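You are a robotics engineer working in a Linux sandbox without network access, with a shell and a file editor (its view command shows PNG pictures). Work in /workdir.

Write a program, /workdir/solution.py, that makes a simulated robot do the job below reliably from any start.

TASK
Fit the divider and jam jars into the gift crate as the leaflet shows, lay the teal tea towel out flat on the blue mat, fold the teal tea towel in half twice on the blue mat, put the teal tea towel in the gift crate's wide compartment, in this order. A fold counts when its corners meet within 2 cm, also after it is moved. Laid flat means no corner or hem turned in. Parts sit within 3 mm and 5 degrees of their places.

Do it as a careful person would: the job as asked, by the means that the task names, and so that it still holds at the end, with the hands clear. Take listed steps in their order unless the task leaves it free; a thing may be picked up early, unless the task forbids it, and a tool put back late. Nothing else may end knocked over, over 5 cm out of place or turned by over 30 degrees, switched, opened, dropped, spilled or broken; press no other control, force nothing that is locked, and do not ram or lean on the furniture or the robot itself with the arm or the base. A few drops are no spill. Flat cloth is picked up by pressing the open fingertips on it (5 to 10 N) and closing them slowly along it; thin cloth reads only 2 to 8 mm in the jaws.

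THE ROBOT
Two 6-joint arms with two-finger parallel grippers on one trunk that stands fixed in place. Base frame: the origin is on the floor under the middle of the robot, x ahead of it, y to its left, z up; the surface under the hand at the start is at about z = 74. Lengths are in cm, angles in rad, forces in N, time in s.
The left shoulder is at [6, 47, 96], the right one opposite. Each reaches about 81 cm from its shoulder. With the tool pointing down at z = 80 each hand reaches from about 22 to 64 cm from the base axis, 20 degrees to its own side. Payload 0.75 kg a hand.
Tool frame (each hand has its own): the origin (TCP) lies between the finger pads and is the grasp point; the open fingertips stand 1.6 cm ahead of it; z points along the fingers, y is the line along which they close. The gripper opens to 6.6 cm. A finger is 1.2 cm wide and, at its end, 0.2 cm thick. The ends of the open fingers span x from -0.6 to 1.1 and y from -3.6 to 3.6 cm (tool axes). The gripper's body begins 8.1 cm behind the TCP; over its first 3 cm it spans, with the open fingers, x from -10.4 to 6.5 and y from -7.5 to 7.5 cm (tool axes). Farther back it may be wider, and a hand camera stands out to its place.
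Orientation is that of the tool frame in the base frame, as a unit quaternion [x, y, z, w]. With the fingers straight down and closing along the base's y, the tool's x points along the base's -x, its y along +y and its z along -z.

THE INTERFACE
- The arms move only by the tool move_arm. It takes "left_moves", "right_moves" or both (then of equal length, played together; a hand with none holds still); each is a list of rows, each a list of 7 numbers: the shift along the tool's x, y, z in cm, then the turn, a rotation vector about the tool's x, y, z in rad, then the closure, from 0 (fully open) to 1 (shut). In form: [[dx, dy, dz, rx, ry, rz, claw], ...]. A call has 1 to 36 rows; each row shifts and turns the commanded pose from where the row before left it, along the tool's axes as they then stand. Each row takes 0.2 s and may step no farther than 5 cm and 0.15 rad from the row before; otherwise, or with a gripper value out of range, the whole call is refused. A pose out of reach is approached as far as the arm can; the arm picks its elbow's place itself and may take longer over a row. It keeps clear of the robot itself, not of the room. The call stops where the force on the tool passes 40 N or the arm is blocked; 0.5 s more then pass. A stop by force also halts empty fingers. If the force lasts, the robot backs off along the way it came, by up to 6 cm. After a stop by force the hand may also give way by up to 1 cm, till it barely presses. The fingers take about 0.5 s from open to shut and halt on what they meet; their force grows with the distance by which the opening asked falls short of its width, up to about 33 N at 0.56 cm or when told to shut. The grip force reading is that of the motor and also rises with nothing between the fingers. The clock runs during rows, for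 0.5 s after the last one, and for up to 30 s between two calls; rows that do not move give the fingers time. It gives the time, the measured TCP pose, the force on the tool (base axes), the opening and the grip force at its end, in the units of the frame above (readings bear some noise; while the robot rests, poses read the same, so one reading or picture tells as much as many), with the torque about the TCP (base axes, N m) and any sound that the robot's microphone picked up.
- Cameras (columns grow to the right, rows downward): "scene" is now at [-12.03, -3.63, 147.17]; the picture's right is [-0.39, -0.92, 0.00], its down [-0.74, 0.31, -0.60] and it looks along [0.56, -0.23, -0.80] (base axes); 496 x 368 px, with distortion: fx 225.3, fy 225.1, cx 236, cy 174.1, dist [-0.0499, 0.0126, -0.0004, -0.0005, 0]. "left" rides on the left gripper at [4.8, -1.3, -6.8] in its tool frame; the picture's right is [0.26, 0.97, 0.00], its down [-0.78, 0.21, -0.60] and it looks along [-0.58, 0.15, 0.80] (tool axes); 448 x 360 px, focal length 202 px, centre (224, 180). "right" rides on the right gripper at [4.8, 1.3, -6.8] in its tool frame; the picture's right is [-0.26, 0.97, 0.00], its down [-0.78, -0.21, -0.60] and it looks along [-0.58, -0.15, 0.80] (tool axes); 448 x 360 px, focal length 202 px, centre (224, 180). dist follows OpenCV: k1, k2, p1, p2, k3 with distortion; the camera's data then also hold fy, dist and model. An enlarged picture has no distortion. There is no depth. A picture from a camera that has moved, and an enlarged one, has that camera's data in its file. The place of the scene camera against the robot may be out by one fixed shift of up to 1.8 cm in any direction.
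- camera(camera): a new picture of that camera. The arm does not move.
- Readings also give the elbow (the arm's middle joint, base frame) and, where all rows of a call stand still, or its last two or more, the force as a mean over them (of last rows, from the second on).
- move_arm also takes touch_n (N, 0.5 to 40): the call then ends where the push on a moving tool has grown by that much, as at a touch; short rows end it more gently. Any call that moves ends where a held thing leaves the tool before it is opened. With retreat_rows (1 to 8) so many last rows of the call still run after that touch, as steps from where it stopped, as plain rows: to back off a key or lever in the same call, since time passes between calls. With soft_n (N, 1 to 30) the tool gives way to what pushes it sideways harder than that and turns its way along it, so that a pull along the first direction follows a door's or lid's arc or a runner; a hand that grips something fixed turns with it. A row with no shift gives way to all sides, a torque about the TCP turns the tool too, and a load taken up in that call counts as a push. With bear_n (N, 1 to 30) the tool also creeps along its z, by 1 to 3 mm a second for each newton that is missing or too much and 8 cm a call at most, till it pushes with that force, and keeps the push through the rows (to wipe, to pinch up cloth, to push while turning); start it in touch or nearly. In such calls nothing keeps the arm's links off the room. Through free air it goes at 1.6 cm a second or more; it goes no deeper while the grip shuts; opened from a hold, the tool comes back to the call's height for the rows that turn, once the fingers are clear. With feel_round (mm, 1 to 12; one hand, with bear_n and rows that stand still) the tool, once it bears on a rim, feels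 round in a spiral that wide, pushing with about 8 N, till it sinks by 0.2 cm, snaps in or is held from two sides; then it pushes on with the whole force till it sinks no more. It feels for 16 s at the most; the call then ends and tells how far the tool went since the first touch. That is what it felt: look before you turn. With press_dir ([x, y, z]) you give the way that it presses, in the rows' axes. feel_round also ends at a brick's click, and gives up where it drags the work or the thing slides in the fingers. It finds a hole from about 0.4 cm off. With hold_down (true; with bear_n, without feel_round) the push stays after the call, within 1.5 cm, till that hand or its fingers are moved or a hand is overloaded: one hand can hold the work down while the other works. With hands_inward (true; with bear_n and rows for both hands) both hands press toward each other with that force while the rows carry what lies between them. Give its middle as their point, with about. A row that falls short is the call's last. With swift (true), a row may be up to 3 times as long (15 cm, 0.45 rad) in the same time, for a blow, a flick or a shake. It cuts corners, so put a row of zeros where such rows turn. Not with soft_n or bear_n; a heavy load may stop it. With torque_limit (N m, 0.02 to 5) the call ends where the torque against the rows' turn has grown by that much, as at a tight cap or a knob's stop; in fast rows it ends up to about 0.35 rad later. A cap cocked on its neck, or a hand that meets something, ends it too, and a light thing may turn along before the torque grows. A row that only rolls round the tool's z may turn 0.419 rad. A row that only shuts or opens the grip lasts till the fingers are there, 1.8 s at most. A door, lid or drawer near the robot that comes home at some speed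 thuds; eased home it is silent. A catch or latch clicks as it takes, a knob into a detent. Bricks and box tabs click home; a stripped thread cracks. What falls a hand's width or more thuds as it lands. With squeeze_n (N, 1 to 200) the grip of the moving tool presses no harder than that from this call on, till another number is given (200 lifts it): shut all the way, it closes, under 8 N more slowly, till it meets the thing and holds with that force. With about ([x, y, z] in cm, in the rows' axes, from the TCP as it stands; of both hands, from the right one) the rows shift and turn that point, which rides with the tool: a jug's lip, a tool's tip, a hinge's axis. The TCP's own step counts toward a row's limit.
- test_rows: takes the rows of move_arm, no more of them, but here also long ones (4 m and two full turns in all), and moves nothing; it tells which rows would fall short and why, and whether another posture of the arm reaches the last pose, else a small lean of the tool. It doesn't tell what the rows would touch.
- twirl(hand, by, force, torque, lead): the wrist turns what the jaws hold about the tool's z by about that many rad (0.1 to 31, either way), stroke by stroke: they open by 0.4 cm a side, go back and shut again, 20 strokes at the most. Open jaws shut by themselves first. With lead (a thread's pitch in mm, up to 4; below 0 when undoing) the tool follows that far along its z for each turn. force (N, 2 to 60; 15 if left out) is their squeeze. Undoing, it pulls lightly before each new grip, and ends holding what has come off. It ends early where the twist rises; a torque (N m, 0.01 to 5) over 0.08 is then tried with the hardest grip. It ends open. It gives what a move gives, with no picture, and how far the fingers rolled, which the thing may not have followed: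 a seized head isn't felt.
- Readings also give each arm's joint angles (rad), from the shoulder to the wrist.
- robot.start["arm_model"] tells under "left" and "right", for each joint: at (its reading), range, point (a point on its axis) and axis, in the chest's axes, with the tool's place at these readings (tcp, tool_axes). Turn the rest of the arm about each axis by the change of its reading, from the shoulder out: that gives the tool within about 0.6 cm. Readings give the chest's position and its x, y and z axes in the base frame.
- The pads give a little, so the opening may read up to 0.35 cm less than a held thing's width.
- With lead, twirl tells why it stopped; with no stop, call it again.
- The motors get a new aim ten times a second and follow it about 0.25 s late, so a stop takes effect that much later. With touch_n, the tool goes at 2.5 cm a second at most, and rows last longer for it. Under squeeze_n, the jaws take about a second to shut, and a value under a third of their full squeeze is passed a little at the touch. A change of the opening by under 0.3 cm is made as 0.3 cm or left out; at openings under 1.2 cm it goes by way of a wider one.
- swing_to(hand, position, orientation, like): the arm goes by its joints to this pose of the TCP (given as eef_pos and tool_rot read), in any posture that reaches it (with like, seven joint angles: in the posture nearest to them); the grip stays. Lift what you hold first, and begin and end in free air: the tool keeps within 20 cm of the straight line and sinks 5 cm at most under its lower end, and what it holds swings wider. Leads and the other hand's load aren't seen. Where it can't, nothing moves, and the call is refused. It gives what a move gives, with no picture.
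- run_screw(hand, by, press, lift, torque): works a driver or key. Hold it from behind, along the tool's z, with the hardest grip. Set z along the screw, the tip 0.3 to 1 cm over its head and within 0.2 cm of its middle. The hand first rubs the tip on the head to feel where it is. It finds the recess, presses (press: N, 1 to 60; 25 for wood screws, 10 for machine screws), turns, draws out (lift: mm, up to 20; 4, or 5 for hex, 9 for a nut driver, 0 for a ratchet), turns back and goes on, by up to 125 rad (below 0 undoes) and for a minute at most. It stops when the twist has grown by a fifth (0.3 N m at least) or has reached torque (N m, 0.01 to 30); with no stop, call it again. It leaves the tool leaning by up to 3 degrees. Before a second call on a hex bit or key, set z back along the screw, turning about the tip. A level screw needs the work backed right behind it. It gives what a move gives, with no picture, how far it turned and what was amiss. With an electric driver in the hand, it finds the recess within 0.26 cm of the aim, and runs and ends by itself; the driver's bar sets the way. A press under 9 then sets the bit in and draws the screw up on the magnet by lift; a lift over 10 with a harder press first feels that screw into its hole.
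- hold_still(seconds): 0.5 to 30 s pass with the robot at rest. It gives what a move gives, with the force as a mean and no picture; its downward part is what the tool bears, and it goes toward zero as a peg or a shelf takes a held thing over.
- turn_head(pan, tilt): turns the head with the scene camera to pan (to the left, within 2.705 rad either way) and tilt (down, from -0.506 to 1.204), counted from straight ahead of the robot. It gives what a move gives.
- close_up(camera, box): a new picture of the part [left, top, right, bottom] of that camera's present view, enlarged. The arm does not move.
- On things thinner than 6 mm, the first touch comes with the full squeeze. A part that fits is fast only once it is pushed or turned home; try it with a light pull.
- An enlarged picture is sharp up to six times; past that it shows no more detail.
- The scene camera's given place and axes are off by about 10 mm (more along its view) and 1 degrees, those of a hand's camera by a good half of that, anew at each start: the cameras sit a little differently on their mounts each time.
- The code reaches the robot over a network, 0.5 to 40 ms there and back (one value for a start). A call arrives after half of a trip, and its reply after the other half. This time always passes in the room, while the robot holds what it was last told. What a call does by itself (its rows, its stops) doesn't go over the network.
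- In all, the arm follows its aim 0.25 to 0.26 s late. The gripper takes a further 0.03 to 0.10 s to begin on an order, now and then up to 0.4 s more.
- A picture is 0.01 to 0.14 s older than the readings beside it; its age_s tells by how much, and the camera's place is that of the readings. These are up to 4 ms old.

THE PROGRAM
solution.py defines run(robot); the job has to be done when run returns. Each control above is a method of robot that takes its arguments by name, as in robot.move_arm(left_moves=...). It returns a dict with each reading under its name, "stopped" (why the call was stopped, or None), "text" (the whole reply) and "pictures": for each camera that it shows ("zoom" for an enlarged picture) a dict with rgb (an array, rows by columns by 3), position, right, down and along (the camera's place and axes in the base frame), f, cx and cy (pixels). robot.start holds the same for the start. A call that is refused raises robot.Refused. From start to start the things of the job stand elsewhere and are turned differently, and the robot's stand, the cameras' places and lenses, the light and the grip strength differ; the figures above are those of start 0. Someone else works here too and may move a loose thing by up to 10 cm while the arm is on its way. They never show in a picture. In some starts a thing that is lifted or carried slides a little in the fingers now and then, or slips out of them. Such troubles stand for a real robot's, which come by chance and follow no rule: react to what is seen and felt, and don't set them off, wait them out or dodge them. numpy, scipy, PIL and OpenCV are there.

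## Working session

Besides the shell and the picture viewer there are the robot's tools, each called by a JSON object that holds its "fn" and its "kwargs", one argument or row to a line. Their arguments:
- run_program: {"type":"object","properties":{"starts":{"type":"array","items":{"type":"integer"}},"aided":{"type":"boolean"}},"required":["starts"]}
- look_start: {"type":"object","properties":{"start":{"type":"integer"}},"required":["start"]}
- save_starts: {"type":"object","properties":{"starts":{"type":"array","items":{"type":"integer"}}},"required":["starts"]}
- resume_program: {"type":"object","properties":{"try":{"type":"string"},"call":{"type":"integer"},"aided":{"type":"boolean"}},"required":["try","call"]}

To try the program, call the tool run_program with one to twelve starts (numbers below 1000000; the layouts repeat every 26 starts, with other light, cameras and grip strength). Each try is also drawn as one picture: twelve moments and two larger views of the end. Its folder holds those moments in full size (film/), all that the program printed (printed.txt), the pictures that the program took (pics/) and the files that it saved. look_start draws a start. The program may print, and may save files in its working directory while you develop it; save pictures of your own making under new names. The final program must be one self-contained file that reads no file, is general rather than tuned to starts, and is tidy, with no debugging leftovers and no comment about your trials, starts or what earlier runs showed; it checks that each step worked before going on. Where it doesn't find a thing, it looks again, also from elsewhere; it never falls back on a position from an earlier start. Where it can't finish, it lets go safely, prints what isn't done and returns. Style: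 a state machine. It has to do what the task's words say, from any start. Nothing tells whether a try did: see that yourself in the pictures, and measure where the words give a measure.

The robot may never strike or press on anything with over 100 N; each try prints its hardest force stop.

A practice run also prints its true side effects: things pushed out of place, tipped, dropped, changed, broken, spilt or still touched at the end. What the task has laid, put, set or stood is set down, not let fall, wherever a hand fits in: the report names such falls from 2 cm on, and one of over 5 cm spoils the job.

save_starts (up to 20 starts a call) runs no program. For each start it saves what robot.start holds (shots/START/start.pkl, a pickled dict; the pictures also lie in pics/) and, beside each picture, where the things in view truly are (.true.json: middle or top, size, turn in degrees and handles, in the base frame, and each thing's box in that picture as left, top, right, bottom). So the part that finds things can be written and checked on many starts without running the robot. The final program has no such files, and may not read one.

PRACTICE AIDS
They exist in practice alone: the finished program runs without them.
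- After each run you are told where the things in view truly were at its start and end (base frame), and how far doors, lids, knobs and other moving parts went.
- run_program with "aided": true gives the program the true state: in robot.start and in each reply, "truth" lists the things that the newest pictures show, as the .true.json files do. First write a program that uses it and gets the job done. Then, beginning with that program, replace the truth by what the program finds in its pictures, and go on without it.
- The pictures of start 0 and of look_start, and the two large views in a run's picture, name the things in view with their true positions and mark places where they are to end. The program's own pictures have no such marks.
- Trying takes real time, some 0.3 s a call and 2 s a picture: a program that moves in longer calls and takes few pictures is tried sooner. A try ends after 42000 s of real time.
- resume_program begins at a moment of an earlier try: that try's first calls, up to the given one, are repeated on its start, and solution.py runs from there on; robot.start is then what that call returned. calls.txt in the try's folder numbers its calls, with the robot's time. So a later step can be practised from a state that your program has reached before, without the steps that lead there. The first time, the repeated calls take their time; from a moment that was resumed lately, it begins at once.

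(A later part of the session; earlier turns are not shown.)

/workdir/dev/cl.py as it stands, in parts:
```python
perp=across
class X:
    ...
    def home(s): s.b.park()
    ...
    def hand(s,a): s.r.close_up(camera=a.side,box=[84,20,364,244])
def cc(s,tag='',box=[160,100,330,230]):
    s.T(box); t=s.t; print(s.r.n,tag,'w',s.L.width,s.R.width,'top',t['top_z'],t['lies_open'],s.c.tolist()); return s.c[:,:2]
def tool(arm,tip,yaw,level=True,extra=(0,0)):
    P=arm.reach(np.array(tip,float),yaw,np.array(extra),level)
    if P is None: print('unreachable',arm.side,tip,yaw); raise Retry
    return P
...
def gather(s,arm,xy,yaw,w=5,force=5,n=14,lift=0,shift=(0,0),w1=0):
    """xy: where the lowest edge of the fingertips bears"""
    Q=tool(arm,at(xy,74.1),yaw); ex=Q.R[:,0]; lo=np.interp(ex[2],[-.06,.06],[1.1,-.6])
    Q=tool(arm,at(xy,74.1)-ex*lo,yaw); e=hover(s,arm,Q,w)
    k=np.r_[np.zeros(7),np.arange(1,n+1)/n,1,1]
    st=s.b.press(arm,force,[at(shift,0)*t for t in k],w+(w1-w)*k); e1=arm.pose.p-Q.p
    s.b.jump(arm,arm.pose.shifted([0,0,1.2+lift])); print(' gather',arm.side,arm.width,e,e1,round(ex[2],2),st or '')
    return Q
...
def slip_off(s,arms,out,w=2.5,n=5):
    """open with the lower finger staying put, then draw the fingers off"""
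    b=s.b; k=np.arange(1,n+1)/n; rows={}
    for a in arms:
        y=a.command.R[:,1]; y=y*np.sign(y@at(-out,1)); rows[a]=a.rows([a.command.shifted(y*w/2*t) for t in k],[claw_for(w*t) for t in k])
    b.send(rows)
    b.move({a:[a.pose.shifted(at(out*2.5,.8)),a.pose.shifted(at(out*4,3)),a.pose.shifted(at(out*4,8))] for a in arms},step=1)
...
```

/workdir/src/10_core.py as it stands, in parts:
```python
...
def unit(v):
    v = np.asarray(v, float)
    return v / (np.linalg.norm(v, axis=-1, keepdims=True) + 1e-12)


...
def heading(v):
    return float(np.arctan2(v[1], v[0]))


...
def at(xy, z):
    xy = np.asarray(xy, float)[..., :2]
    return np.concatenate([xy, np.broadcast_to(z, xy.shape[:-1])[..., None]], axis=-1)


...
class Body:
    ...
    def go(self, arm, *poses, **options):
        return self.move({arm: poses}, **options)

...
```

View /workdir/tmp/m.png

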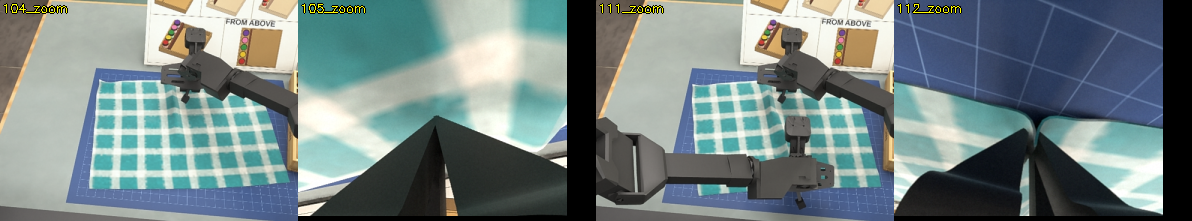

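```bash
cd /workdir && ls && ls src dev && cat src/10_core.py
```

```text
dev
pics
runs
shots
solution.py
src
start0
tmp
dev:
ba1.py
ba2.py
cl.py
cl_old.py
cl_old2.py
e1.py
e10.py
e11.py
e12.py
e13.py
e14.py
e15.py
e16.py
e17.py
e18.py
e19.py
e2.py
e20.py
e21.py
e22.py
e23.py
e24.py
e25.py
e26.py
e27.py
e28.py
e29.py
e3.py
e4.py
e5.py
e6.py
e7.py
e8.py
e9.py
exlib.py
fr.py
g1.py
g2.py
g3.py
kin0.py
last.sh
lay.py
logwrap.py
m.py
mk.sh
rib.py
showlog.py
util.py

src:
10_core.py
20_vision.py
30_rig.py
import re

import cv2
import numpy as np
from scipy import ndimage
from scipy.optimize import least_squares
from scipy.spatial.transform import Rotation

TABLE_Z = 74.0
UP = np.array([0.0, 0.0, 1.0])


class Retry(Exception):
    """A step did not work; the state machine decides what to try next."""


# ---------------------------------------------------------------- geometry

def unit(v):
    v = np.asarray(v, float)
    return v / (np.linalg.norm(v, axis=-1, keepdims=True) + 1e-12)


def dist(a, b):
    return float(np.linalg.norm(np.subtract(a, b)))


def wrap(angle):
    return (angle + np.pi) % (2 * np.pi) - np.pi


def heading(v):
    return float(np.arctan2(v[1], v[0]))


def along(angle):
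    return np.array([np.cos(angle), np.sin(angle)])


def across(v):
    return np.array([-v[1], v[0]])


def at(xy, z):
    xy = np.asarray(xy, float)[..., :2]
    return np.concatenate([xy, np.broadcast_to(z, xy.shape[:-1])[..., None]], axis=-1)


def turn(rotvec):
    return Rotation.from_rotvec(rotvec).as_matrix()


def rotvec_of(matrix):
    return Rotation.from_matrix(matrix).as_rotvec()


def rot_y(angle):
    c, s = np.cos(angle), np.sin(angle)
    return np.array([[c, 0, s], [0, 1, 0], [-s, 0, c]])


def rot_z(angle):
    c, s = np.cos(angle), np.sin(angle)
    return np.array([[c, -s, 0], [s, c, 0], [0, 0, 1]])


def pointing_down(yaw, lean=(0.0, 0.0)):
    """Tool axes with the hand camera facing `yaw`; the fingertips lean toward the vector `lean` by its length."""
    return turn([lean[1], -lean[0], 0.0]) @ rot_z(yaw) @ np.diag([-1.0, 1.0, -1.0])


class Pose:
    """A rigid frame: origin p and axes R (columns)."""

    def __init__(self, p=(0.0, 0.0, 0.0), R=np.eye(3)):
        self.p, self.R = np.array(p, float), np.array(R, float)

    def __matmul__(self, other):
        return Pose(self.p + self.R @ other.p, self.R @ other.R)

    def __call__(self, points):
        return np.asarray(points, float) @ self.R.T + self.p

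    def inv(self):
        return Pose(-self.R.T @ self.p, self.R.T)

    def shifted(self, by):
        return Pose(self.p + by, self.R)

    def nudged(self, x):
        """This frame turned by x[:3] and shifted by x[3:], both in its own axes."""
        return self @ Pose(x[3:], turn(x[:3]))

    def offset_from(self, other):
        d = other.inv() @ self
        return np.r_[rotvec_of(d.R), d.p]

    @property
    def yaw(self):
        return heading(self.R[:, 0])


# ---------------------------------------------------------------- arms

UPPER_ARM = np.array([5.955, 0.0, 30.0])
FOREARM, HAND_LENGTH = 30.0, 19.97
FINGERTIP = 1.5
FULL_OPENING = 6.6
JOINT_LOW = np.array([-2.9, -1.7, 0.50, -2.0, 0.15, -2.9])
JOINT_HIGH = np.array([2.9, 1.18, 3.0, 2.0, 2.14, 2.9])
JOINT_FRICTION = np.array([0.0025, 0.014, 0.0065, 0.0025, 0.0035, 0.0035])
JOINT_SAG = np.array([0.0, -0.020, -0.005, 0.0, 0.0, 0.0])
MAX_LEAN = 0.7
MAX_ROWS = 36


class Arm:
    """Kinematics and state of one arm. Its joints trail the command by their friction, which `rows` leads."""

    def __init__(self, side, start):
        self.side = side
        model = start["arm_model"][side]
        self.shoulder = np.add(start["chest position"], model["point"][1])
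        mirror = np.sign(model["axis"][0][2])
        self.signs = np.array([mirror, 1, 1, mirror, 1, mirror])
        self.claw = 0.0
        self.offsets, self.base, self.mount = np.zeros(6), np.zeros(3), None
        self.read(start)
        self.goal = self.command = self.reading
        self.lead, self.bias = np.zeros(6), np.zeros(6)

    def forward(self, q):
        upper = rot_z(q[0]) @ rot_y(q[1])
        fore = upper @ rot_y(q[2])
        R = fore @ rot_z(q[3]) @ rot_y(q[4]) @ rot_z(q[5])
        return Pose(self.shoulder + self.base + upper @ UPPER_ARM + FOREARM * fore[:, 2] + HAND_LENGTH * R[:, 2], R)

    def inverse(self, pose):
        w = pose.p - HAND_LENGTH * pose.R[:, 2] - self.shoulder - self.base
        upper, crank = np.linalg.norm(UPPER_ARM), np.arctan2(UPPER_ARM[0], UPPER_ARM[2])
        bend = np.arccos(np.clip((w @ w - upper ** 2 - FOREARM ** 2) / (2 * upper * FOREARM), -1, 1))
        lift = np.arctan2(np.hypot(w[0], w[1]), w[2]) - np.arctan2(FOREARM * np.sin(bend),
                                                                   upper + FOREARM * np.cos(bend))
        q = [heading(w), lift - crank, bend + crank]
        m = (rot_z(q[0]) @ rot_y(q[1] + q[2])).T @ pose.R
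        return np.array(q + [np.arctan2(m[1, 2], m[0, 2]), np.arccos(np.clip(m[2, 2], -1, 1)),
                             np.arctan2(m[2, 1], -m[2, 0])])

    def margin(self, pose):
        """How far (rad) the nearest joint stays from its end at this pose; below zero it is out of reach."""
        q = self.inverse(pose) - self.offsets
        return float(np.minimum(q - JOINT_LOW, JOINT_HIGH - q).min())

    def true_pose(self, q, reading):
        """Where the tool is at these motor readings, once the joints' offsets are allowed for."""
        return self.forward(q + self.offsets).shifted(reading.p - self.forward(q).p + self.base)

    def read(self, reply):
        self.q = np.delete(reply[self.side + "_joint angles"], 2) * self.signs
        self.reading = Pose(reply[self.side + "_eef_pos"], self.forward(self.q).R)
        self.pose = self.true_pose(self.q, self.reading)
        self.width = reply[self.side + "_width"]
        self.force = np.array(reply[self.side + "_ft_force"])

    @property
    def tip(self):
        return self.pose([0.0, 0.0, FINGERTIP])

    @property
    def yaw(self):
        return heading(-self.pose.R[:, 0])

    def reach(self, tip, yaw, lean=(0.0, 0.0), level=False):
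        """The pose with the fingertips at `tip`, leaning outward as far as the reach needs (None if it is too far).

        With `level` it leans only about the closing line, so that both fingertips stay at one height."""
        way = unit(np.subtract(tip, self.shoulder)[:2])
        if level:
            way = along(yaw) * np.sign(along(yaw) @ way)
        for more in np.arange(0.0, MAX_LEAN, 0.02):
            R = pointing_down(yaw, more * way + lean)
            pose = Pose(tip - FINGERTIP * R[:, 2], R)
            if self.margin(pose) > 0.03 and self.inverse(pose)[2] > np.interp(more, [0, 0.35, 0.6], [1.1, 1.0, 0.6]):
                return pose
        return None

    def learn_bias(self):
        """After a move through free air: what the tool missed its goal by is added to later commands."""
        self.bias += np.r_[rotvec_of(self.goal.R @ self.pose.R.T), self.goal.p - self.pose.p]

    def line(self, a, b, count):
        """Poses on the straight line from a to b, turning the way the joints would."""
        qa, qb = self.inverse(a), self.inverse(b)
        return [Pose(a.p + t * (b.p - a.p), self.forward(qa + t * (qb - qa)).R)
                for t in np.arange(1, count + 1) / count]

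    def steps(self, a, b, step):
        spin = np.abs(self.inverse(b) - self.inverse(a))
        angle = max(np.linalg.norm(rotvec_of(a.R.T @ b.R)), spin[5] - spin[0])
        return max(1, int(np.ceil(max(dist(a.p, b.p) / step, angle / min(0.11, 0.06 * step)))))

    def commands(self, poses):
        """The commands under which the tool passes through these poses."""
        commands, q = [], self.inverse(self.pose)
        for self.goal in poses:
            need = self.inverse(self.goal) - q
            self.lead = np.where(np.abs(need) > 0.0007, np.sign(need) * JOINT_FRICTION, self.lead)
            q = q + need
            there = self.forward(q - self.offsets + self.lead + JOINT_SAG)
            commands.append(Pose(there.p - self.base + self.bias[3:], turn(self.bias[:3]) @ there.R))
        return commands

    def rows(self, commands, claws):
        """Gives (row, command after it) for each row that it takes to pass through these commands."""
        rows, here = [], self.command
        for there, claw in zip(commands, claws):
            x = there.offset_from(here)
            parts = int(max(np.linalg.norm(x[:3]) / 0.149, np.linalg.norm(x[3:]) / 4.95)) + 1
            for k in range(parts):
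                row = [*turn(-x[:3] * k / parts) @ x[3:] / parts, *x[:3] / parts, claw]
                rows.append(([float(v) for v in row], here.nudged(x * (k + 1) / parts)))
            here = there
        return rows


def claw_for(opening):
    return float(np.clip(1 - opening / FULL_OPENING, 0, 1))


class Body:
    """The robot's two arms and head."""

    def __init__(self, robot):
        self.robot = robot
        self.left, self.right = Arm("left", robot.start), Arm("right", robot.start)
        self.arms = (self.left, self.right)
        self.reply = robot.start

    def note(self, reply):
        self.reply = reply
        for arm in self.arms:
            arm.read(reply)
        return reply

    def send(self, rows, **options):
        """Plays {arm: rows}, going on where only a slip of the held thing ends a call; gives any other stop."""
        count = max(len(r) for r in rows.values())
        rows = {arm: r + [([0.0] * 6 + r[-1][0][6:], r[-1][1])] * (count - len(r)) for arm, r in rows.items()}
        done = 0
        while done < count:
            part = {arm: r[done:done + MAX_ROWS] for arm, r in rows.items()}
            stopped = self.note(self.robot.move_arm(**{arm.side + "_moves": [row for row, _ in r]
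                                                       for arm, r in part.items()}, **options))["stopped"]
            row = re.search(r"row (\d+)", stopped or "")
            played = int(row.group(1)) if row else min(MAX_ROWS, count - done)
            for arm, r in part.items():
                before = r[played - 2][1] if played > 1 else arm.command
                arm.claw, arm.command = r[played - 1][0][6], r[played - 1][1]
                if stopped:
                    way = unit(arm.command.p - before.p)
                    arm.command = arm.command.shifted(way * (way @ (arm.reading.p - arm.command.p)))
            if stopped and "left the tool" not in stopped:
                return stopped
            done += played
        return None

    def move(self, routes, step=3.5, opening=None, free=True, **options):
        """Takes each arm of {arm: [poses]} through its poses on straight lines, all in step."""
        paths = {arm: [] for arm in routes}
        last = {arm: arm.pose for arm in routes}
        for goals in zip(*routes.values()):
            count = max(arm.steps(last[arm], goal, step) for arm, goal in zip(routes, goals))
            for arm, goal in zip(routes, goals):
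                paths[arm] += arm.line(last[arm], goal, count)
                last[arm] = goal
        stopped = self.send({arm: arm.rows(arm.commands(path),
                                           [arm.claw if opening is None else claw_for(opening)] * len(path))
                             for arm, path in paths.items()}, **options)
        if free and not stopped:
            for arm in routes:
                arm.learn_bias()
        return stopped

    def go(self, arm, *poses, **options):
        return self.move({arm: poses}, **options)

    def grip(self, arms, opening, count=1, wait=0, **options):
        """Brings the fingers to this opening over `count` rows."""
        claws = {arm: [*np.linspace(arm.claw, claw_for(opening), count + 1)[1:], *[claw_for(opening)] * wait]
                 for arm in arms}
        return self.send({arm: arm.rows([arm.command] * len(c), c) for arm, c in claws.items()}, **options)

    def press(self, arm, force, shifts, openings):
        """Bears down with this force while the tool passes through the shifts and the fingers through the openings."""
        start = arm.command
        rows = arm.rows([start.shifted(shift) for shift in shifts], [claw_for(w) for w in openings])
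        return self.send({arm: rows}, bear_n=force, press_dir=(start.R.T @ -UP).tolist())

    def jump(self, arm, goal):
        """Commands a nearby pose outright, so that the command is known again after a press or a stop."""
        arm.bias = np.zeros(6)
        arm.command = arm.commands([goal])[0]
        self.note(self.robot.swing_to(hand=arm.side, position=arm.command.p.tolist(),
                                      orientation=Rotation.from_matrix(arm.command.R).as_quat().tolist()))
        arm.learn_bias()
```

```bash
cd /workdir && cat src/20_vision.py src/30_rig.py
```

```text
# ---------------------------------------------------------------- pictures

class View:
    """A picture without distortion and the pose of the camera that took it (axes: right, down, along)."""

    def __init__(self, picture, pose=None):
        self.rgb = picture["rgb"].astype(np.float32)
        self.f, self.centre = picture["f"], np.array([picture["cx"], picture["cy"]], float)
        axes = np.array([picture["right"], picture["down"], picture["along"]], float).T
        self.given = Pose(picture["position"], Rotation.from_matrix(axes).as_matrix())
        self.pose = pose or self.given

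    def project(self, points, pose=None):
        p = (pose or self.pose).inv()(points)
        return self.centre + self.f * p[..., :2] / np.maximum(p[..., 2:], 0.1)

    def rays(self, pixels):
        """Directions in the camera's own axes."""
        p = (np.asarray(pixels, float) - self.centre) / self.f
        return np.concatenate([p, np.ones_like(p[..., :1])], axis=-1)

    def onto(self, pixels, z=TABLE_Z, pose=None):
        """Where these pixels lie on the level plane at height z."""
        pose = pose or self.pose
        d = self.rays(pixels) @ pose.R.T
        return pose.p[:2] + d[..., :2] * (z - pose.p[2]) / np.minimum(d[..., 2:], -0.02)

    def sample(self, image, pixels):
        pixels = np.asarray(pixels, np.float32)
        flat = pixels.reshape(-1, pixels.shape[-2] if pixels.ndim > 2 else 1, 2)
        values = cv2.remap(image, flat[..., 0], flat[..., 1], cv2.INTER_LINEAR)
        return values.reshape(pixels.shape[:-1] + image.shape[2:])

    def sees(self, pixels):
        return np.all((pixels >= 0) & (pixels <= np.array(self.rgb.shape[1::-1]) - 1), axis=-1)


def plan_points(centre, half, pitch):
    """The points of a raster that covers centre ± half; its first axis runs along x."""
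    axes = [c + np.arange(-h, h + pitch / 2, pitch) for c, h in zip(centre, half)]
    return np.stack(np.meshgrid(*axes, indexing="ij"), axis=-1)


def disc(radius):
    return cv2.getStructuringElement(cv2.MORPH_ELLIPSE, (2 * int(radius) + 1,) * 2)


def opened(mask, radius):
    return cv2.morphologyEx(mask.astype(np.uint8), cv2.MORPH_OPEN, disc(radius)) > 0


def closed(mask, radius):
    return cv2.morphologyEx(mask.astype(np.uint8), cv2.MORPH_CLOSE, disc(radius)) > 0


# ---------------------------------------------------------------- the mat, whose grid calibrates cameras and arms

MAT_HALF = np.array([21.0, 26.0])
GRID = 2.0


def is_blue(rgb):
    r, g, b = np.moveaxis(cv2.GaussianBlur(rgb, (0, 0), 1.5), -1, 0)
    return (b - g > 0.13 * b) & (b > 60) & (g > 0.98 * r)


def find_mat(views, near, span):
    """The mat's middle: the place where its outline holds the most blue and the least bare table."""
    pitch = 0.25
    points = plan_points(near, MAT_HALF + span, pitch)
    votes = np.zeros(points.shape[:2], np.float32)
    for view in views:
        pixels = view.project(at(points, TABLE_Z))
        top = view.sample(view.rgb, pixels)
        blue = is_blue(top) & view.sees(pixels)
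        if blue.sum() > 100:
            pale = (np.ptp(top, axis=-1) < 0.25 * top.max(axis=-1)) & (top[..., 1] > np.median(top[blue, 1]))
            votes += blue.astype(np.float32) - opened(pale & ~blue, 1.5 / pitch)
    score = cv2.boxFilter(votes, -1, tuple((2 * MAT_HALF[::-1] / pitch + 1).astype(int)),
                          borderType=cv2.BORDER_CONSTANT)
    if score.max() < 0.15:
        return None
    score -= 0.0003 * np.linalg.norm(points - near, axis=-1)
    return points[np.unravel_index(score.argmax(), score.shape)]


def grid_points(view, mat):
    """Pixels on the mat's lines, the axis (0 or 1) that each one fixes, and a pixel's size along that axis."""
    blue = ndimage.binary_erosion(closed(is_blue(view.rgb), 3), iterations=3)
    grey = view.rgb[..., 0] + view.rgb[..., 1]
    xx, xy, yy = (ndimage.gaussian_filter(grey, 1.1, order=o) for o in ((0, 2), (1, 1), (2, 0)))
    ridge = np.maximum(np.hypot((xx - yy) / 2, xy) - (xx + yy) / 2, 0) * blue
    line = blue & (ridge > np.percentile(ridge[blue], 85)) if blue.any() else blue
    angle = np.arctan2(*(cv2.GaussianBlur(t * ridge, (0, 0), 1.5)[line] for t in (-2 * xy, yy - xx))) / 2
    pixels, normal = np.argwhere(line)[:, ::-1].astype(float), along(angle).T
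    points = view.onto(pixels)
    way = np.abs(unit(view.onto(pixels + across(normal.T).T) - points))
    axis = way.argmin(axis=1)
    size = np.abs(view.onto(pixels + normal) - points)[np.arange(len(axis)), axis]
    keep = (way.max(axis=1) > 0.92) & (size < 0.33) & np.all(np.abs(points - mat) < MAT_HALF + 1, axis=1)
    return pixels[keep][::2], axis[keep][::2], size[keep][::2]


def fit_grid(view, mat):
    """The camera's pose from the mat's lines, taken in the grid cell nearest to view.pose; None if they don't show."""
    pixels, axis, size = grid_points(view, mat)
    if len(pixels) < 300:
        return None

    def off_line(pose, use):
        value = view.onto(pixels[use], pose=pose)[np.arange(use.sum()), axis[use]] - (mat + MAT_HALF)[axis[use]]
        return (value + GRID / 2) % GRID - GRID / 2

    points = view.onto(pixels)
    radius = max((np.linalg.norm(points - seed, axis=1) for seed in points[::20]), key=lambda r: (r < 4).sum())
    phase = [np.angle(np.exp(2j * np.pi / GRID * off_line(view.pose, (radius < 4) & (axis == k))).sum())
             for k in (0, 1)]
    start, x = view.pose.shifted(at(phase, 0) * -GRID / (2 * np.pi)), np.zeros(6)
    for reach in (4, 6, 9, 13, 19, 28, 70):
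        use = radius < reach
        fit = least_squares(lambda x: np.r_[off_line(start.nudged(x), use) / np.hypot(size[use], 0.03),
                                            x[:3] / 0.02, x[3:] / 0.5], x, loss="cauchy", f_scale=1.5, max_nfev=12)
        x = fit.x
    if np.mean(np.abs(fit.fun) < 1.2) < 0.7:
        return None
    pose = start.nudged(x)
    return pose.shifted(at(GRID * np.round((view.pose.p - pose.p) / GRID), 0))


def fit_arm(arm, given_mount, shots):
    """Sets the arm's joint offsets, base shift and camera mount from (joints, reading, camera pose) of some views."""
    spread = np.repeat([0.006, 0.04, 2.0, 0.008, 0.5], 3)

    def misfit(x):
        arm.offsets, arm.base, arm.mount = x[:6], x[6:9], given_mount.nudged(x[9:])
        errors = [seen.offset_from(arm.true_pose(q, reading) @ arm.mount) for q, reading, seen in shots]
        return np.r_[(np.array(errors) / np.repeat([0.002, 0.05], 3)).ravel(), x / spread]

    spread[0], spread[8] = 0.025, 0.15
    return np.median(np.abs(misfit(least_squares(misfit, np.zeros(15), loss="soft_l1", x_scale=spread).x)))


# ---------------------------------------------------------------- the robot with its cameras

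class Rig(Body):
    """The robot in a frame that is tied to the mat; the head stays still once the mat is found."""

    def __init__(self, robot):
        super().__init__(robot)
        self.mat = self.scene = None

    def park(self, *arms, opening=None):
        routes = {}
        for arm in arms or self.arms:
            rest = Pose([32.0, 42.0 * np.sign(arm.shoulder[1]), TABLE_Z + 30], pointing_down(0.0))
            routes[arm] = [arm.reach(at(arm.tip, max(arm.tip[2], TABLE_Z + 14)), arm.yaw) or arm.pose, rest]
        self.move(routes, opening=opening)

    def look(self, arm):
        picture = self.robot.camera(camera=arm.side)["pictures"][arm.side]
        return View(picture, arm.mount and arm.pose @ arm.mount)

    def survey(self, centre, half, z=(TABLE_Z, TABLE_Z)):
        """An enlarged scene picture of the box over centre ± half."""
        corners = np.array([at(np.add(centre, np.multiply(half, s)), h)
                            for s in ((-1, -1), (-1, 1), (1, 1), (1, -1)) for h in z])
        pixels = self.scene.project(corners)
        middle, size = (pixels.max(axis=0) + pixels.min(axis=0)) / 2, np.array(self.scene.rgb.shape[1::-1])
        half_box = size * min(0.5, (np.ptp(pixels, axis=0) / size).max() / 2)
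        middle = np.clip(middle, half_box, size - half_box)
        box = [int(v) for v in (*middle - half_box, *middle + half_box)]
        return View(self.robot.close_up(camera="scene", box=box)["pictures"]["zoom"], self.scene.pose)

    def aim_head(self, pan):
        """Turns the head to the table, finds the mat and calibrates the scene camera on it."""
        self.note(self.robot.turn_head(pan=pan, tilt=0.9))
        self.scene = View(self.robot.camera(camera="scene")["pictures"]["scene"])
        mat = find_mat([self.scene], (45.0, 0.0), 30.0)
        view = None if mat is None else self.survey(mat, MAT_HALF + 3)
        pose = view and fit_grid(view, mat)
        if pose is None:
            raise Retry("the mat is not in view")
        view.pose = pose
        self.mat = mat + GRID * np.round((find_mat([view], mat, 6.0) - mat) / GRID)
        self.scene.pose = pose

    def calibrate(self, arm):
        """Finds the arm's joint offsets and its camera's mount from views of the mat in several postures."""
        side = np.sign(arm.shoulder[1])
        spots = [(-20, 4, 28, 0.8, 0.0), (-8, 2, 20, 0.0, 0.0), (-2, 0, 14, 0.7, 0.0), (4, 0, 10, 1.5, 0.15), (6, 2, 12, 0.6, -0.2),
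                 (-10, -4, 9, -0.3, 0.2), (-6, -4, 14, -1.1, 0.0), (-2, 0, 10, -1.9, -0.15)]
        shots, views = [], []
        for x, y, height, roll, lean in spots:
            xy = self.mat + [x, y - (10 if side < 0 else 0)]
            way = unit(xy - arm.shoulder[:2])
            xy = arm.shoulder[:2] + way * min(dist(xy, arm.shoulder[:2]), 63.0)
            self.go(arm, arm.reach(at(xy, TABLE_Z + height), heading(way) + side * roll, lean * across(way)),
                    opening=FULL_OPENING)
            view = self.look(arm)
            view.pose = fit_grid(view, self.mat)
            if view.pose:
                views.append(view)
                shots.append((arm.q, arm.reading, view.pose))
                misfit = fit_arm(arm, arm.reading.inv() @ view.given, shots)
                self.note(self.reply)
        mat = find_mat(views, self.mat, 5.0) if len(shots) >= 4 and misfit < 1.5 else None
        if mat is None:
            raise Retry(f"the {arm.side} hand could not be calibrated")
        arm.base = arm.base + at(GRID * np.round((self.mat - mat) / GRID), 0)
        self.note(self.reply)
        print('cal', arm.side, len(shots), misfit, np.degrees(arm.offsets), arm.base, self.mat - mat)  # DBG
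```

```bash
cd /workdir && cat dev/logwrap.py dev/cl.py dev/e29.py dev/mk.sh dev/util.py dev/m.py
```

```text
import pickle as _pk, time as _tm
np.set_printoptions(precision=2, suppress=True, linewidth=170)
class _Log:
    def __init__(s, robot):
        s.r = robot; s.start = robot.start; s.Refused = robot.Refused; s.f = open('log.pkl', 'wb'); s.n = 0
        s.truth = robot.start.get('truth')
        _pk.dump(('start', {}, s.strip(robot.start), 0), s.f)
    def strip(s, r):
        r = dict(r); r['pictures'] = {c: {k: v for k, v in p.items() if k != 'rgb'} for c, p in r.get('pictures', {}).items()}; return r
    def __getattr__(s, name):
        def f(**k):
            t = _tm.time(); s.n += 1; r = getattr(s.r, name)(**k); s.truth = r.get('truth')
            _pk.dump((name, k, s.strip(r), _tm.time() - t), s.f); s.f.flush(); return r
        return f
    def thing(s, name):
        return next((t for t in s.truth or [] if name in t['name']), None)
perp=across
class X:
    def __init__(s,robot):
        s.r=_Log(robot); s.b=Rig(s.r); s.L,s.R=s.b.arms
        s.L.offsets=np.radians([-0.42,0.06,-0.12,1.51,0.02,1.34]); s.L.base=np.array([-.05,-.08,-.08])
        s.R.offsets=np.radians([-0.02,0.08,-0.07,-0.2,1.18,2.02]); s.R.base=np.array([.36,.09,-.07]); s.b.note(s.b.reply)
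        for a in s.b.arms: a.claw=claw_for(a.width) if a.width>1 else 1.; s.b.jump(a,a.pose)
    def home(s): s.b.park()
    def T(s,box=[160,100,330,230]):
        s.r.close_up(camera='scene',box=box); s.t=s.r.thing('towel'); s.c=np.array(s.t['own_corners']); return s.c
    def hand(s,a): s.r.close_up(camera=a.side,box=[84,20,364,244])
def cc(s,tag='',box=[160,100,330,230]):
    s.T(box); t=s.t; print(s.r.n,tag,'w',s.L.width,s.R.width,'top',t['top_z'],t['lies_open'],s.c.tolist()); return s.c[:,:2]
def tool(arm,tip,yaw,level=True,extra=(0,0)):
    P=arm.reach(np.array(tip,float),yaw,np.array(extra),level)
    if P is None: print('unreachable',arm.side,tip,yaw); raise Retry
    return P
def hover(s,arm,P,opening,h=.9):
    b=s.b; far=dist(arm.pose.p,P.p)>10
    b.go(arm,*([P.shifted([0,0,8])] if far else []),P.shifted([0,0,3]),opening=opening)
    b.go(arm,P.shifted([0,0,h]),step=1); return arm.pose.p-P.p
def cpinch(s,arm,C,d,yaw,w=4,inset=1.4,force=5,travel=None,roll=.015,n=12,lift=2):
    travel=w if travel is None else travel
    G=C+d*(inset+travel); Q=tool(arm,at(G,74.1),yaw,extra=d*roll)
    yo=Q.R[:,1]*np.sign(Q.R[:,1]@at(d,0))
    P=Q.shifted(at(-d*travel,0)+yo*w/2); e=hover(s,arm,P,w)
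    k=np.r_[np.zeros(7),np.arange(1,n+1)/n,1,1]
    st=s.b.press(arm,force,[at(Q.p-P.p,0)*t for t in k],w*(1-k)); e1=arm.pose.p-Q.p
    s.b.jump(arm,Q.shifted([0,0,lift])); print(' pinch',arm.side,arm.width,e,e1,arm.pose.p-Q.p,st or '')
    if arm.width<.1: raise Retry
    return G
def smooth(s,arm,out,w=4.5,force=3,n=12,up=5):
    k=np.r_[np.zeros(5),np.arange(1,n+1)/n,1]; p0=arm.pose
    st=s.b.press(arm,force,[at(out,0)*w/2*t for t in k],w*k); e=arm.pose.p-p0.p-at(out,0)*w/2
    s.b.jump(arm,arm.pose.shifted([0,0,up])); print(' smooth',arm.side,e,st or '')
def pair(s,keys,span,ya,step=2.5):
    """keys: (x,y,h,angle of the line R->L); ya: tool yaws relative to that line"""
    ro={a:[tool(a,at(np.array([x,y])+sg*span/2*along(t),74.1+h),t+ya[a],level=h<3) for x,y,h,t in keys] for a,sg in((s.L,1),(s.R,-1))}
    st=s.b.move(ro,step=step)
    if st: print('STOP',st[:100])
def release(s,outs,w=5,n=8,up=5):
    b=s.b; k=np.arange(1,n+1)/n
    b.send({a:a.rows([a.command.shifted(at(o,0)*w/2*t) for t in k],[claw_for(w*t) for t in k]) for a,o in outs.items()})
    b.move({a:[a.pose.shifted(at(o*.5,1.5)),a.pose.shifted(at(o*.5,up))] for a,o in outs.items()},step=1)
def pair(s,keys,span,ya,step=2.5,lean=.7):
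    """keys: (x,y,h,angle of the line R->L,hang 0..1)"""
    ro={a:[tool(a,at(np.array([x,y])+sg*span/2*along(t),74.1+h),t+ya[a]*(1-u),level=h<3,extra=-sg*along(t)*lean*u) for x,y,h,t,u in keys] for a,sg in((s.L,1),(s.R,-1))}
    st=s.b.move(ro,step=step)
    if st: print('STOP',st[:100])
def gather(s,arm,xy,yaw,w=5,force=5,n=14,lift=0,shift=(0,0),w1=0):
    """xy: where the lowest edge of the fingertips bears"""
    Q=tool(arm,at(xy,74.1),yaw); ex=Q.R[:,0]; lo=np.interp(ex[2],[-.06,.06],[1.1,-.6])
    Q=tool(arm,at(xy,74.1)-ex*lo,yaw); e=hover(s,arm,Q,w)
    k=np.r_[np.zeros(7),np.arange(1,n+1)/n,1,1]
    st=s.b.press(arm,force,[at(shift,0)*t for t in k],w+(w1-w)*k); e1=arm.pose.p-Q.p
    s.b.jump(arm,arm.pose.shifted([0,0,1.2+lift])); print(' gather',arm.side,arm.width,e,e1,round(ex[2],2),st or '')
    return Q
def pr(s,keys,span,step=2.5,**o):
    """keys: (x,y,h,angle of the line R->L,roll: tips trail toward -x of the pair, inward lean)"""
    ro={}
    for a,sg in((s.L,1),(s.R,-1)):
        ro[a]=[tool(a,at(np.array([x,y])+sg*span/2*along(t),74.1+h),t+s.ya[a],level=True,extra=perp(along(t))*roll) for x,y,h,t,roll in keys]
    st=s.b.move(ro,step=step,**o)
    if st: print('STOP',st[:100])
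def slip_off(s,arms,out,w=2.5,n=5):
    """open with the lower finger staying put, then draw the fingers off"""
    b=s.b; k=np.arange(1,n+1)/n; rows={}
    for a in arms:
        y=a.command.R[:,1]; y=y*np.sign(y@at(-out,1)); rows[a]=a.rows([a.command.shifted(y*w/2*t) for t in k],[claw_for(w*t) for t in k])
    b.send(rows)
    b.move({a:[a.pose.shifted(at(out*2.5,.8)),a.pose.shifted(at(out*4,3)),a.pose.shifted(at(out*4,8))] for a in arms},step=1)
def midfold(x,far,near,pf,pn,w,Y,xh,half,W=[150,20,370,220],ff=5,fn=5):
    L,R=x.L,x.R; b=x.b; d=unit(pf-pn); yaw=heading(d); c0=x.T()[:,:2]; u=perp(d)
    gather(x,far,pf,yaw,w,ff); c=x.T()[:,:2]; x.hand(far); print('  along',(c-c0)@u,'across',(c-c0)@d)
    x.adj(c,c0) if hasattr(x,'adj') else 0
    gather(x,near,pn,yaw,w,fn); c=x.T()[:,:2]; x.hand(near); print('  along',(c-c0)@u,'across',(c-c0)@d)
    t=heading(L.tip-R.tip); x.ya={a:wrap(yaw-t) for a in (L,R)}; span=dist(L.tip[:2],R.tip[:2])+.3; mid=(L.tip+R.tip)[:2]/2; H=np.pi/2; h=half-w/2
    print('span',span)
    pr(x,[(*mid,h*.5,t,0),(*(mid*.7+.3*np.array([xh,Y])),h+2,.8*t+.2*H,0),(xh,Y,h+3,H,0),(xh-5,Y,h+2,H,0)],span); cc(x,'hang',W)
    pr(x,[(xh-3,Y,h,H,0),(xh+4,Y,h-4,H,.1),(xh+h*.6,Y,h*.5,H,.3),(xh+h-2,Y,3,H,.5),(xh+h,Y,.8,H,.5)],span,step=1.5); cc(x,'down')
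    slip_off(x,(L,R),along(0)); x.home(); return cc(x,'rel')
def run(robot):
    x=X(robot); b=x.b; L,R=b.arms
    c=cc(x); f=(c[0]+c[3])/2; n=(c[1]+c[2])/2; d=unit(f-n)
    c=midfold(x,R,L,f-4.5*d,n+1*d,5,-5,31,22.5)
#!/bin/bash
cd /workdir; cat src/[0-8]*.py dev/logwrap.py dev/cl.py dev/$1.py > solution.py
import pickle,json,glob,os,numpy as np,cv2
from scipy.spatial.transform import Rotation as Rot
np.set_printoptions(precision=2,suppress=True,linewidth=170)
def readlog(run):
    f=open(run+'/log.pkl','rb');L=[]
    while True:
        try:L.append(pickle.load(f))
        except Exception:break
    return L
def loadpic(f):
    p=json.load(open(f[:-4]+'.json'))
    p={k:(np.array(v,float) if isinstance(v,list) else v) for k,v in p.items()}
    p['rgb']=cv2.imread(f)[:,:,::-1].copy();return p
def pics(run):
    """pictures with the last readings before them"""
    L=readlog(run);fs=[f for f in sorted(glob.glob(run+'/pics/*.png'),key=lambda f:int(os.path.basename(f).split('_')[0])) if not os.path.basename(f).startswith('000')]
    out=[];last=L[0][2];i=len(fs)-sum(1 for l in L[1:] if l[2].get('pictures'))
    for n,k,r,t in L[1:]:
        if 'right_eef_pos' in r:last=r
        if r.get('pictures'):
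            p=loadpic(fs[i]);p['file']=fs[i];p['state']=last;p['cam']=k.get('camera');p['truth']=r.get('truth');i+=1;out.append(p)
    return out
import sys,subprocess,glob; sys.path.insert(0,'/workdir/dev')
from util import *
# m.py cams cols scale [run] [a b]
cams=sys.argv[1].split(','); run=sys.argv[4] if len(sys.argv)>4 and sys.argv[4]!='-' else sorted(glob.glob('/workdir/runs/*'))[-1]
ps=[p for p in pics(run) if p['cam'] in cams or 'all' in cams]
if len(sys.argv)>5: ps=ps[slice(*[int(v) if v else None for v in sys.argv[5].split(':')])]
subprocess.run(['python3','/workdir/tmp/mont.py','/workdir/tmp/m.png',sys.argv[2],sys.argv[3]]+[p['file'] for p in ps])
```

View /workdir/start0/pics/000_scene.png

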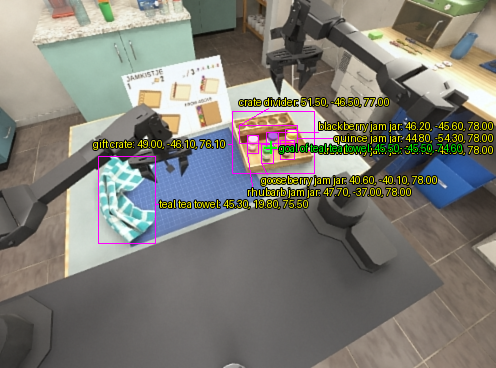

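```bash
cd /workdir && cat start0/pics/000_scene.true.json 2>/dev/null | head -c 3000; ls start0 start0/pics shots/0 shots/0/pics; cat shots/0/pics/*scene*.true.json | head -c 5000; ls runs | tail -50; cat runs/040_start0/printed.txt
```

```text
shots/0:
pics
start.pkl

shots/0/pics:
000_left.json
000_left.png
000_left.true.json
000_right.json
000_right.png
000_right.true.json
000_scene.json
000_scene.png
000_scene.true.json

start0:
pics

start0/pics:
000_left.json
000_left.png
000_right.json
000_right.png
000_scene.json
000_scene.png
{"time_s": 0.0, "things": [{"name": "crate divider", "centre": [51.5, -46.5, 77.0], "size": [1.2, 26.8, 4.8], "yaw": 170.0, "tilt": 0, "foot_top_z": [74.6, 79.4], "box": [239, 125, 297, 143]}, {"name": "strawberry jam jar", "centre": [39.1, -49.0, 78.0], "size": [4.6, 4.6, 6.8], "yaw": 170.0, "tilt": 0, "foot_top_z": [74.6, 81.4], "box": [280, 140, 294, 159]}, {"name": "quince jam jar", "centre": [44.8, -54.3, 78.0], "size": [4.6, 4.6, 6.8], "yaw": 170.0, "tilt": 0, "foot_top_z": [74.6, 81.4], "box": [285, 129, 297, 145]}, {"name": "gooseberry jam jar", "centre": [40.6, -40.1, 78.0], "size": [4.6, 4.6, 6.8], "yaw": 170.0, "tilt": 0, "foot_top_z": [74.6, 81.4], "box": [261, 144, 273, 163]}, {"name": "rhubarb jam jar", "centre": [47.7, -37.0, 78.0], "size": [4.6, 4.6, 6.8], "yaw": 170.0, "tilt": 0, "foot_top_z": [74.6, 81.4], "box": [247, 135, 258, 153]}, {"name": "blackberry jam jar", "centre": [46.2, -45.6, 78.0], "size": [4.6, 4.6, 6.8], "yaw": 170.0, "tilt": 0, "foot_top_z": [74.6, 81.4], "box": [266, 132, 278, 149]}, {"name": "teal tea towel", "centre": [45.3, 19.8, 75.5], "corners": [[25.1, 19.1, 75.4], [27.9, 12.3, 75.8], [56.1, 5.2, 74.1], [67.8, 21.8, 74.1]], "top_z": 79.4, "own_corners": [[56.1, 5.2, 74.1], [66.2, 19.0, 74.1], [25.9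, 18.1, 74.1], [34.6, 8.8, 74.1]], "lies_open": 0.37, "box": [98, 156, 155, 243]}, {"name": "blue mat", "top": [45.0, -7.0, 74.0], "size": [52.0, 42.0], "yaw": -90.0}, {"name": "gift crate's wide compartment", "top": [45.5, -45.5, 74.6], "size": [21.0, 27.0], "yaw": 170.0}, {"name": "gift crate", "centre": [49.0, -46.1, 76.1], "size": [29.5, 28.4, 4.2], "yaw": 170.0, "tilt": 0, "foot_top_z": [74.0, 78.2], "box": [232, 111, 314, 173]}]}002_start1
004_start0
005_start0
006_start0
007_start1
007_start2
008_start1
009_start0
010_start0
011_start0
012_start0
013_start0
014_start0
015_start0
016_start0
017_start0
018_start0
019_start0
020_start0
021_start0
022_start0
023_start0
024_start0
025_start0
026_start0
027_start0
028_start0
029_start0
030_start0
031_start0
032_start0
033_start0
034_start0
035_start0
035_start1
035_start5
036_start0
036_start2
036_start5
037_start0
038_start0
039_start0
040_start0
3  w 4.03 3.96 top 75.4 0.98 [[61.3, 15.4, 74.6], [28.1, 14.5, 74.1], [31.8, -30.2, 74.1], [64.8, -28.2, 74.1]]
 gather right 0.0 [ 0.03 -0.09  0.98] [ 0.95  0.19 -0.03] -0.48 
  along [1.91 0.01 0.32 2.82] across [-0.12 -0.3   1.92  1.93]
 gather left 0.22 [-0.03 -0.03  0.81] [ 0.29 -0.57  0.13] -0.44 
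  along [ 2.48 -3.22  1.57  2.26] across [-1.79 -1.84  0.67  1.  ]
span 28.48785498991703
unreachable left [ 33.66 -18.45  96.1 ] 0.9774566597443659
Traceback (most recent call last):
  File "solution.py", line 621, in run
    c=midfold(x,R,L,f-4.5*d,n+1*d,5,-5,31,22.5)
  File "solution.py", line 615, in midfold
    pr(x,[(*mid,h*.5,t,0),(*(mid*.7+.3*np.array([xh,Y])),h+2,.8*t+.2*H,0),(xh,Y,h+3,H,0),(xh-5,Y,h+2,H,0)],span); cc(x,'hang',W)
    ~~^^^^^^^^^^^^^^^^^^^^^^^^^^^^^^^^^^^^^^^^^^^^^^^^^^^^^^^^^^^^^^^^^^^^^^^^^^^^^^^^^^^^^^^^^^^^^^^^^^^^^^^^^^
  File "solution.py", line 598, in pr
    ro[a]=[tool(a,at(np.array([x,y])+sg*span/2*along(t),74.1+h),t+s.ya[a],level=True,extra=perp(along(t))*roll) for x,y,h,t,roll in keys]
           ~~~~^^^^^^^^^^^^^^^^^^^^^^^^^^^^^^^^^^^^^^^^^^^^^^^^^^^^^^^^^^^^^^^^^^^^^^^^^^^^^^^^^^^^^^^^^^^^^^^^
  File "solution.py", line 552, in tool
    if P is None: print('unreachable',arm.side,tip,yaw); raise Retry
                                                         ^^^^^^^^^^^
<run_path>.Retry
```

```bash
cd /workdir && cat > dev/e30.py <<'EOF'
def solo(x,a,keys,yaw,step=2.5,**o):
    """keys: (xy,h,lean vector)"""
    st=x.b.go(a,*[tool(a,at(np.array(p,float),74.1+h),yaw,level=False,extra=np.array(l,float)) for p,h,l in keys],step=step,**o)
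    if st: print('STOP',st[:100])
def run(robot):
    x=X(robot); b=x.b; L,R=b.arms; W=[150,20,370,220]
    c=cc(x); m=c.mean(0); d=unit(c[0]+c[3]-c[1]-c[2]); yaw=heading(d); u=perp(d)
    gather(x,R,m,yaw,5,6); cc(x,'pinch'); x.hand(R)
    Z=(0,0)
    solo(x,R,[(m,8,Z)],yaw,1.5); cc(x,'8',W)
    solo(x,R,[(m,16,Z)],yaw,1.5); cc(x,'16',W)
    solo(x,R,[(m,24,Z)],yaw,1.5); cc(x,'24',W); x.r.camera(camera='left')
    p=m+6*u; h=20
    solo(x,R,[(p+3*u,23,Z),(p,h,Z),(p-7*u,h-4,u*.1),(p-u*h*.6,h*.5,u*.3),(p-u*(h-2),3,u*.5),(p-u*h,.8,u*.5)],yaw,1.5); cc(x,'down')
    slip_off(x,(R,),-u); x.home(); cc(x,'rel')
EOF
bash dev/mk.sh e30
```

```text
(no output)
```

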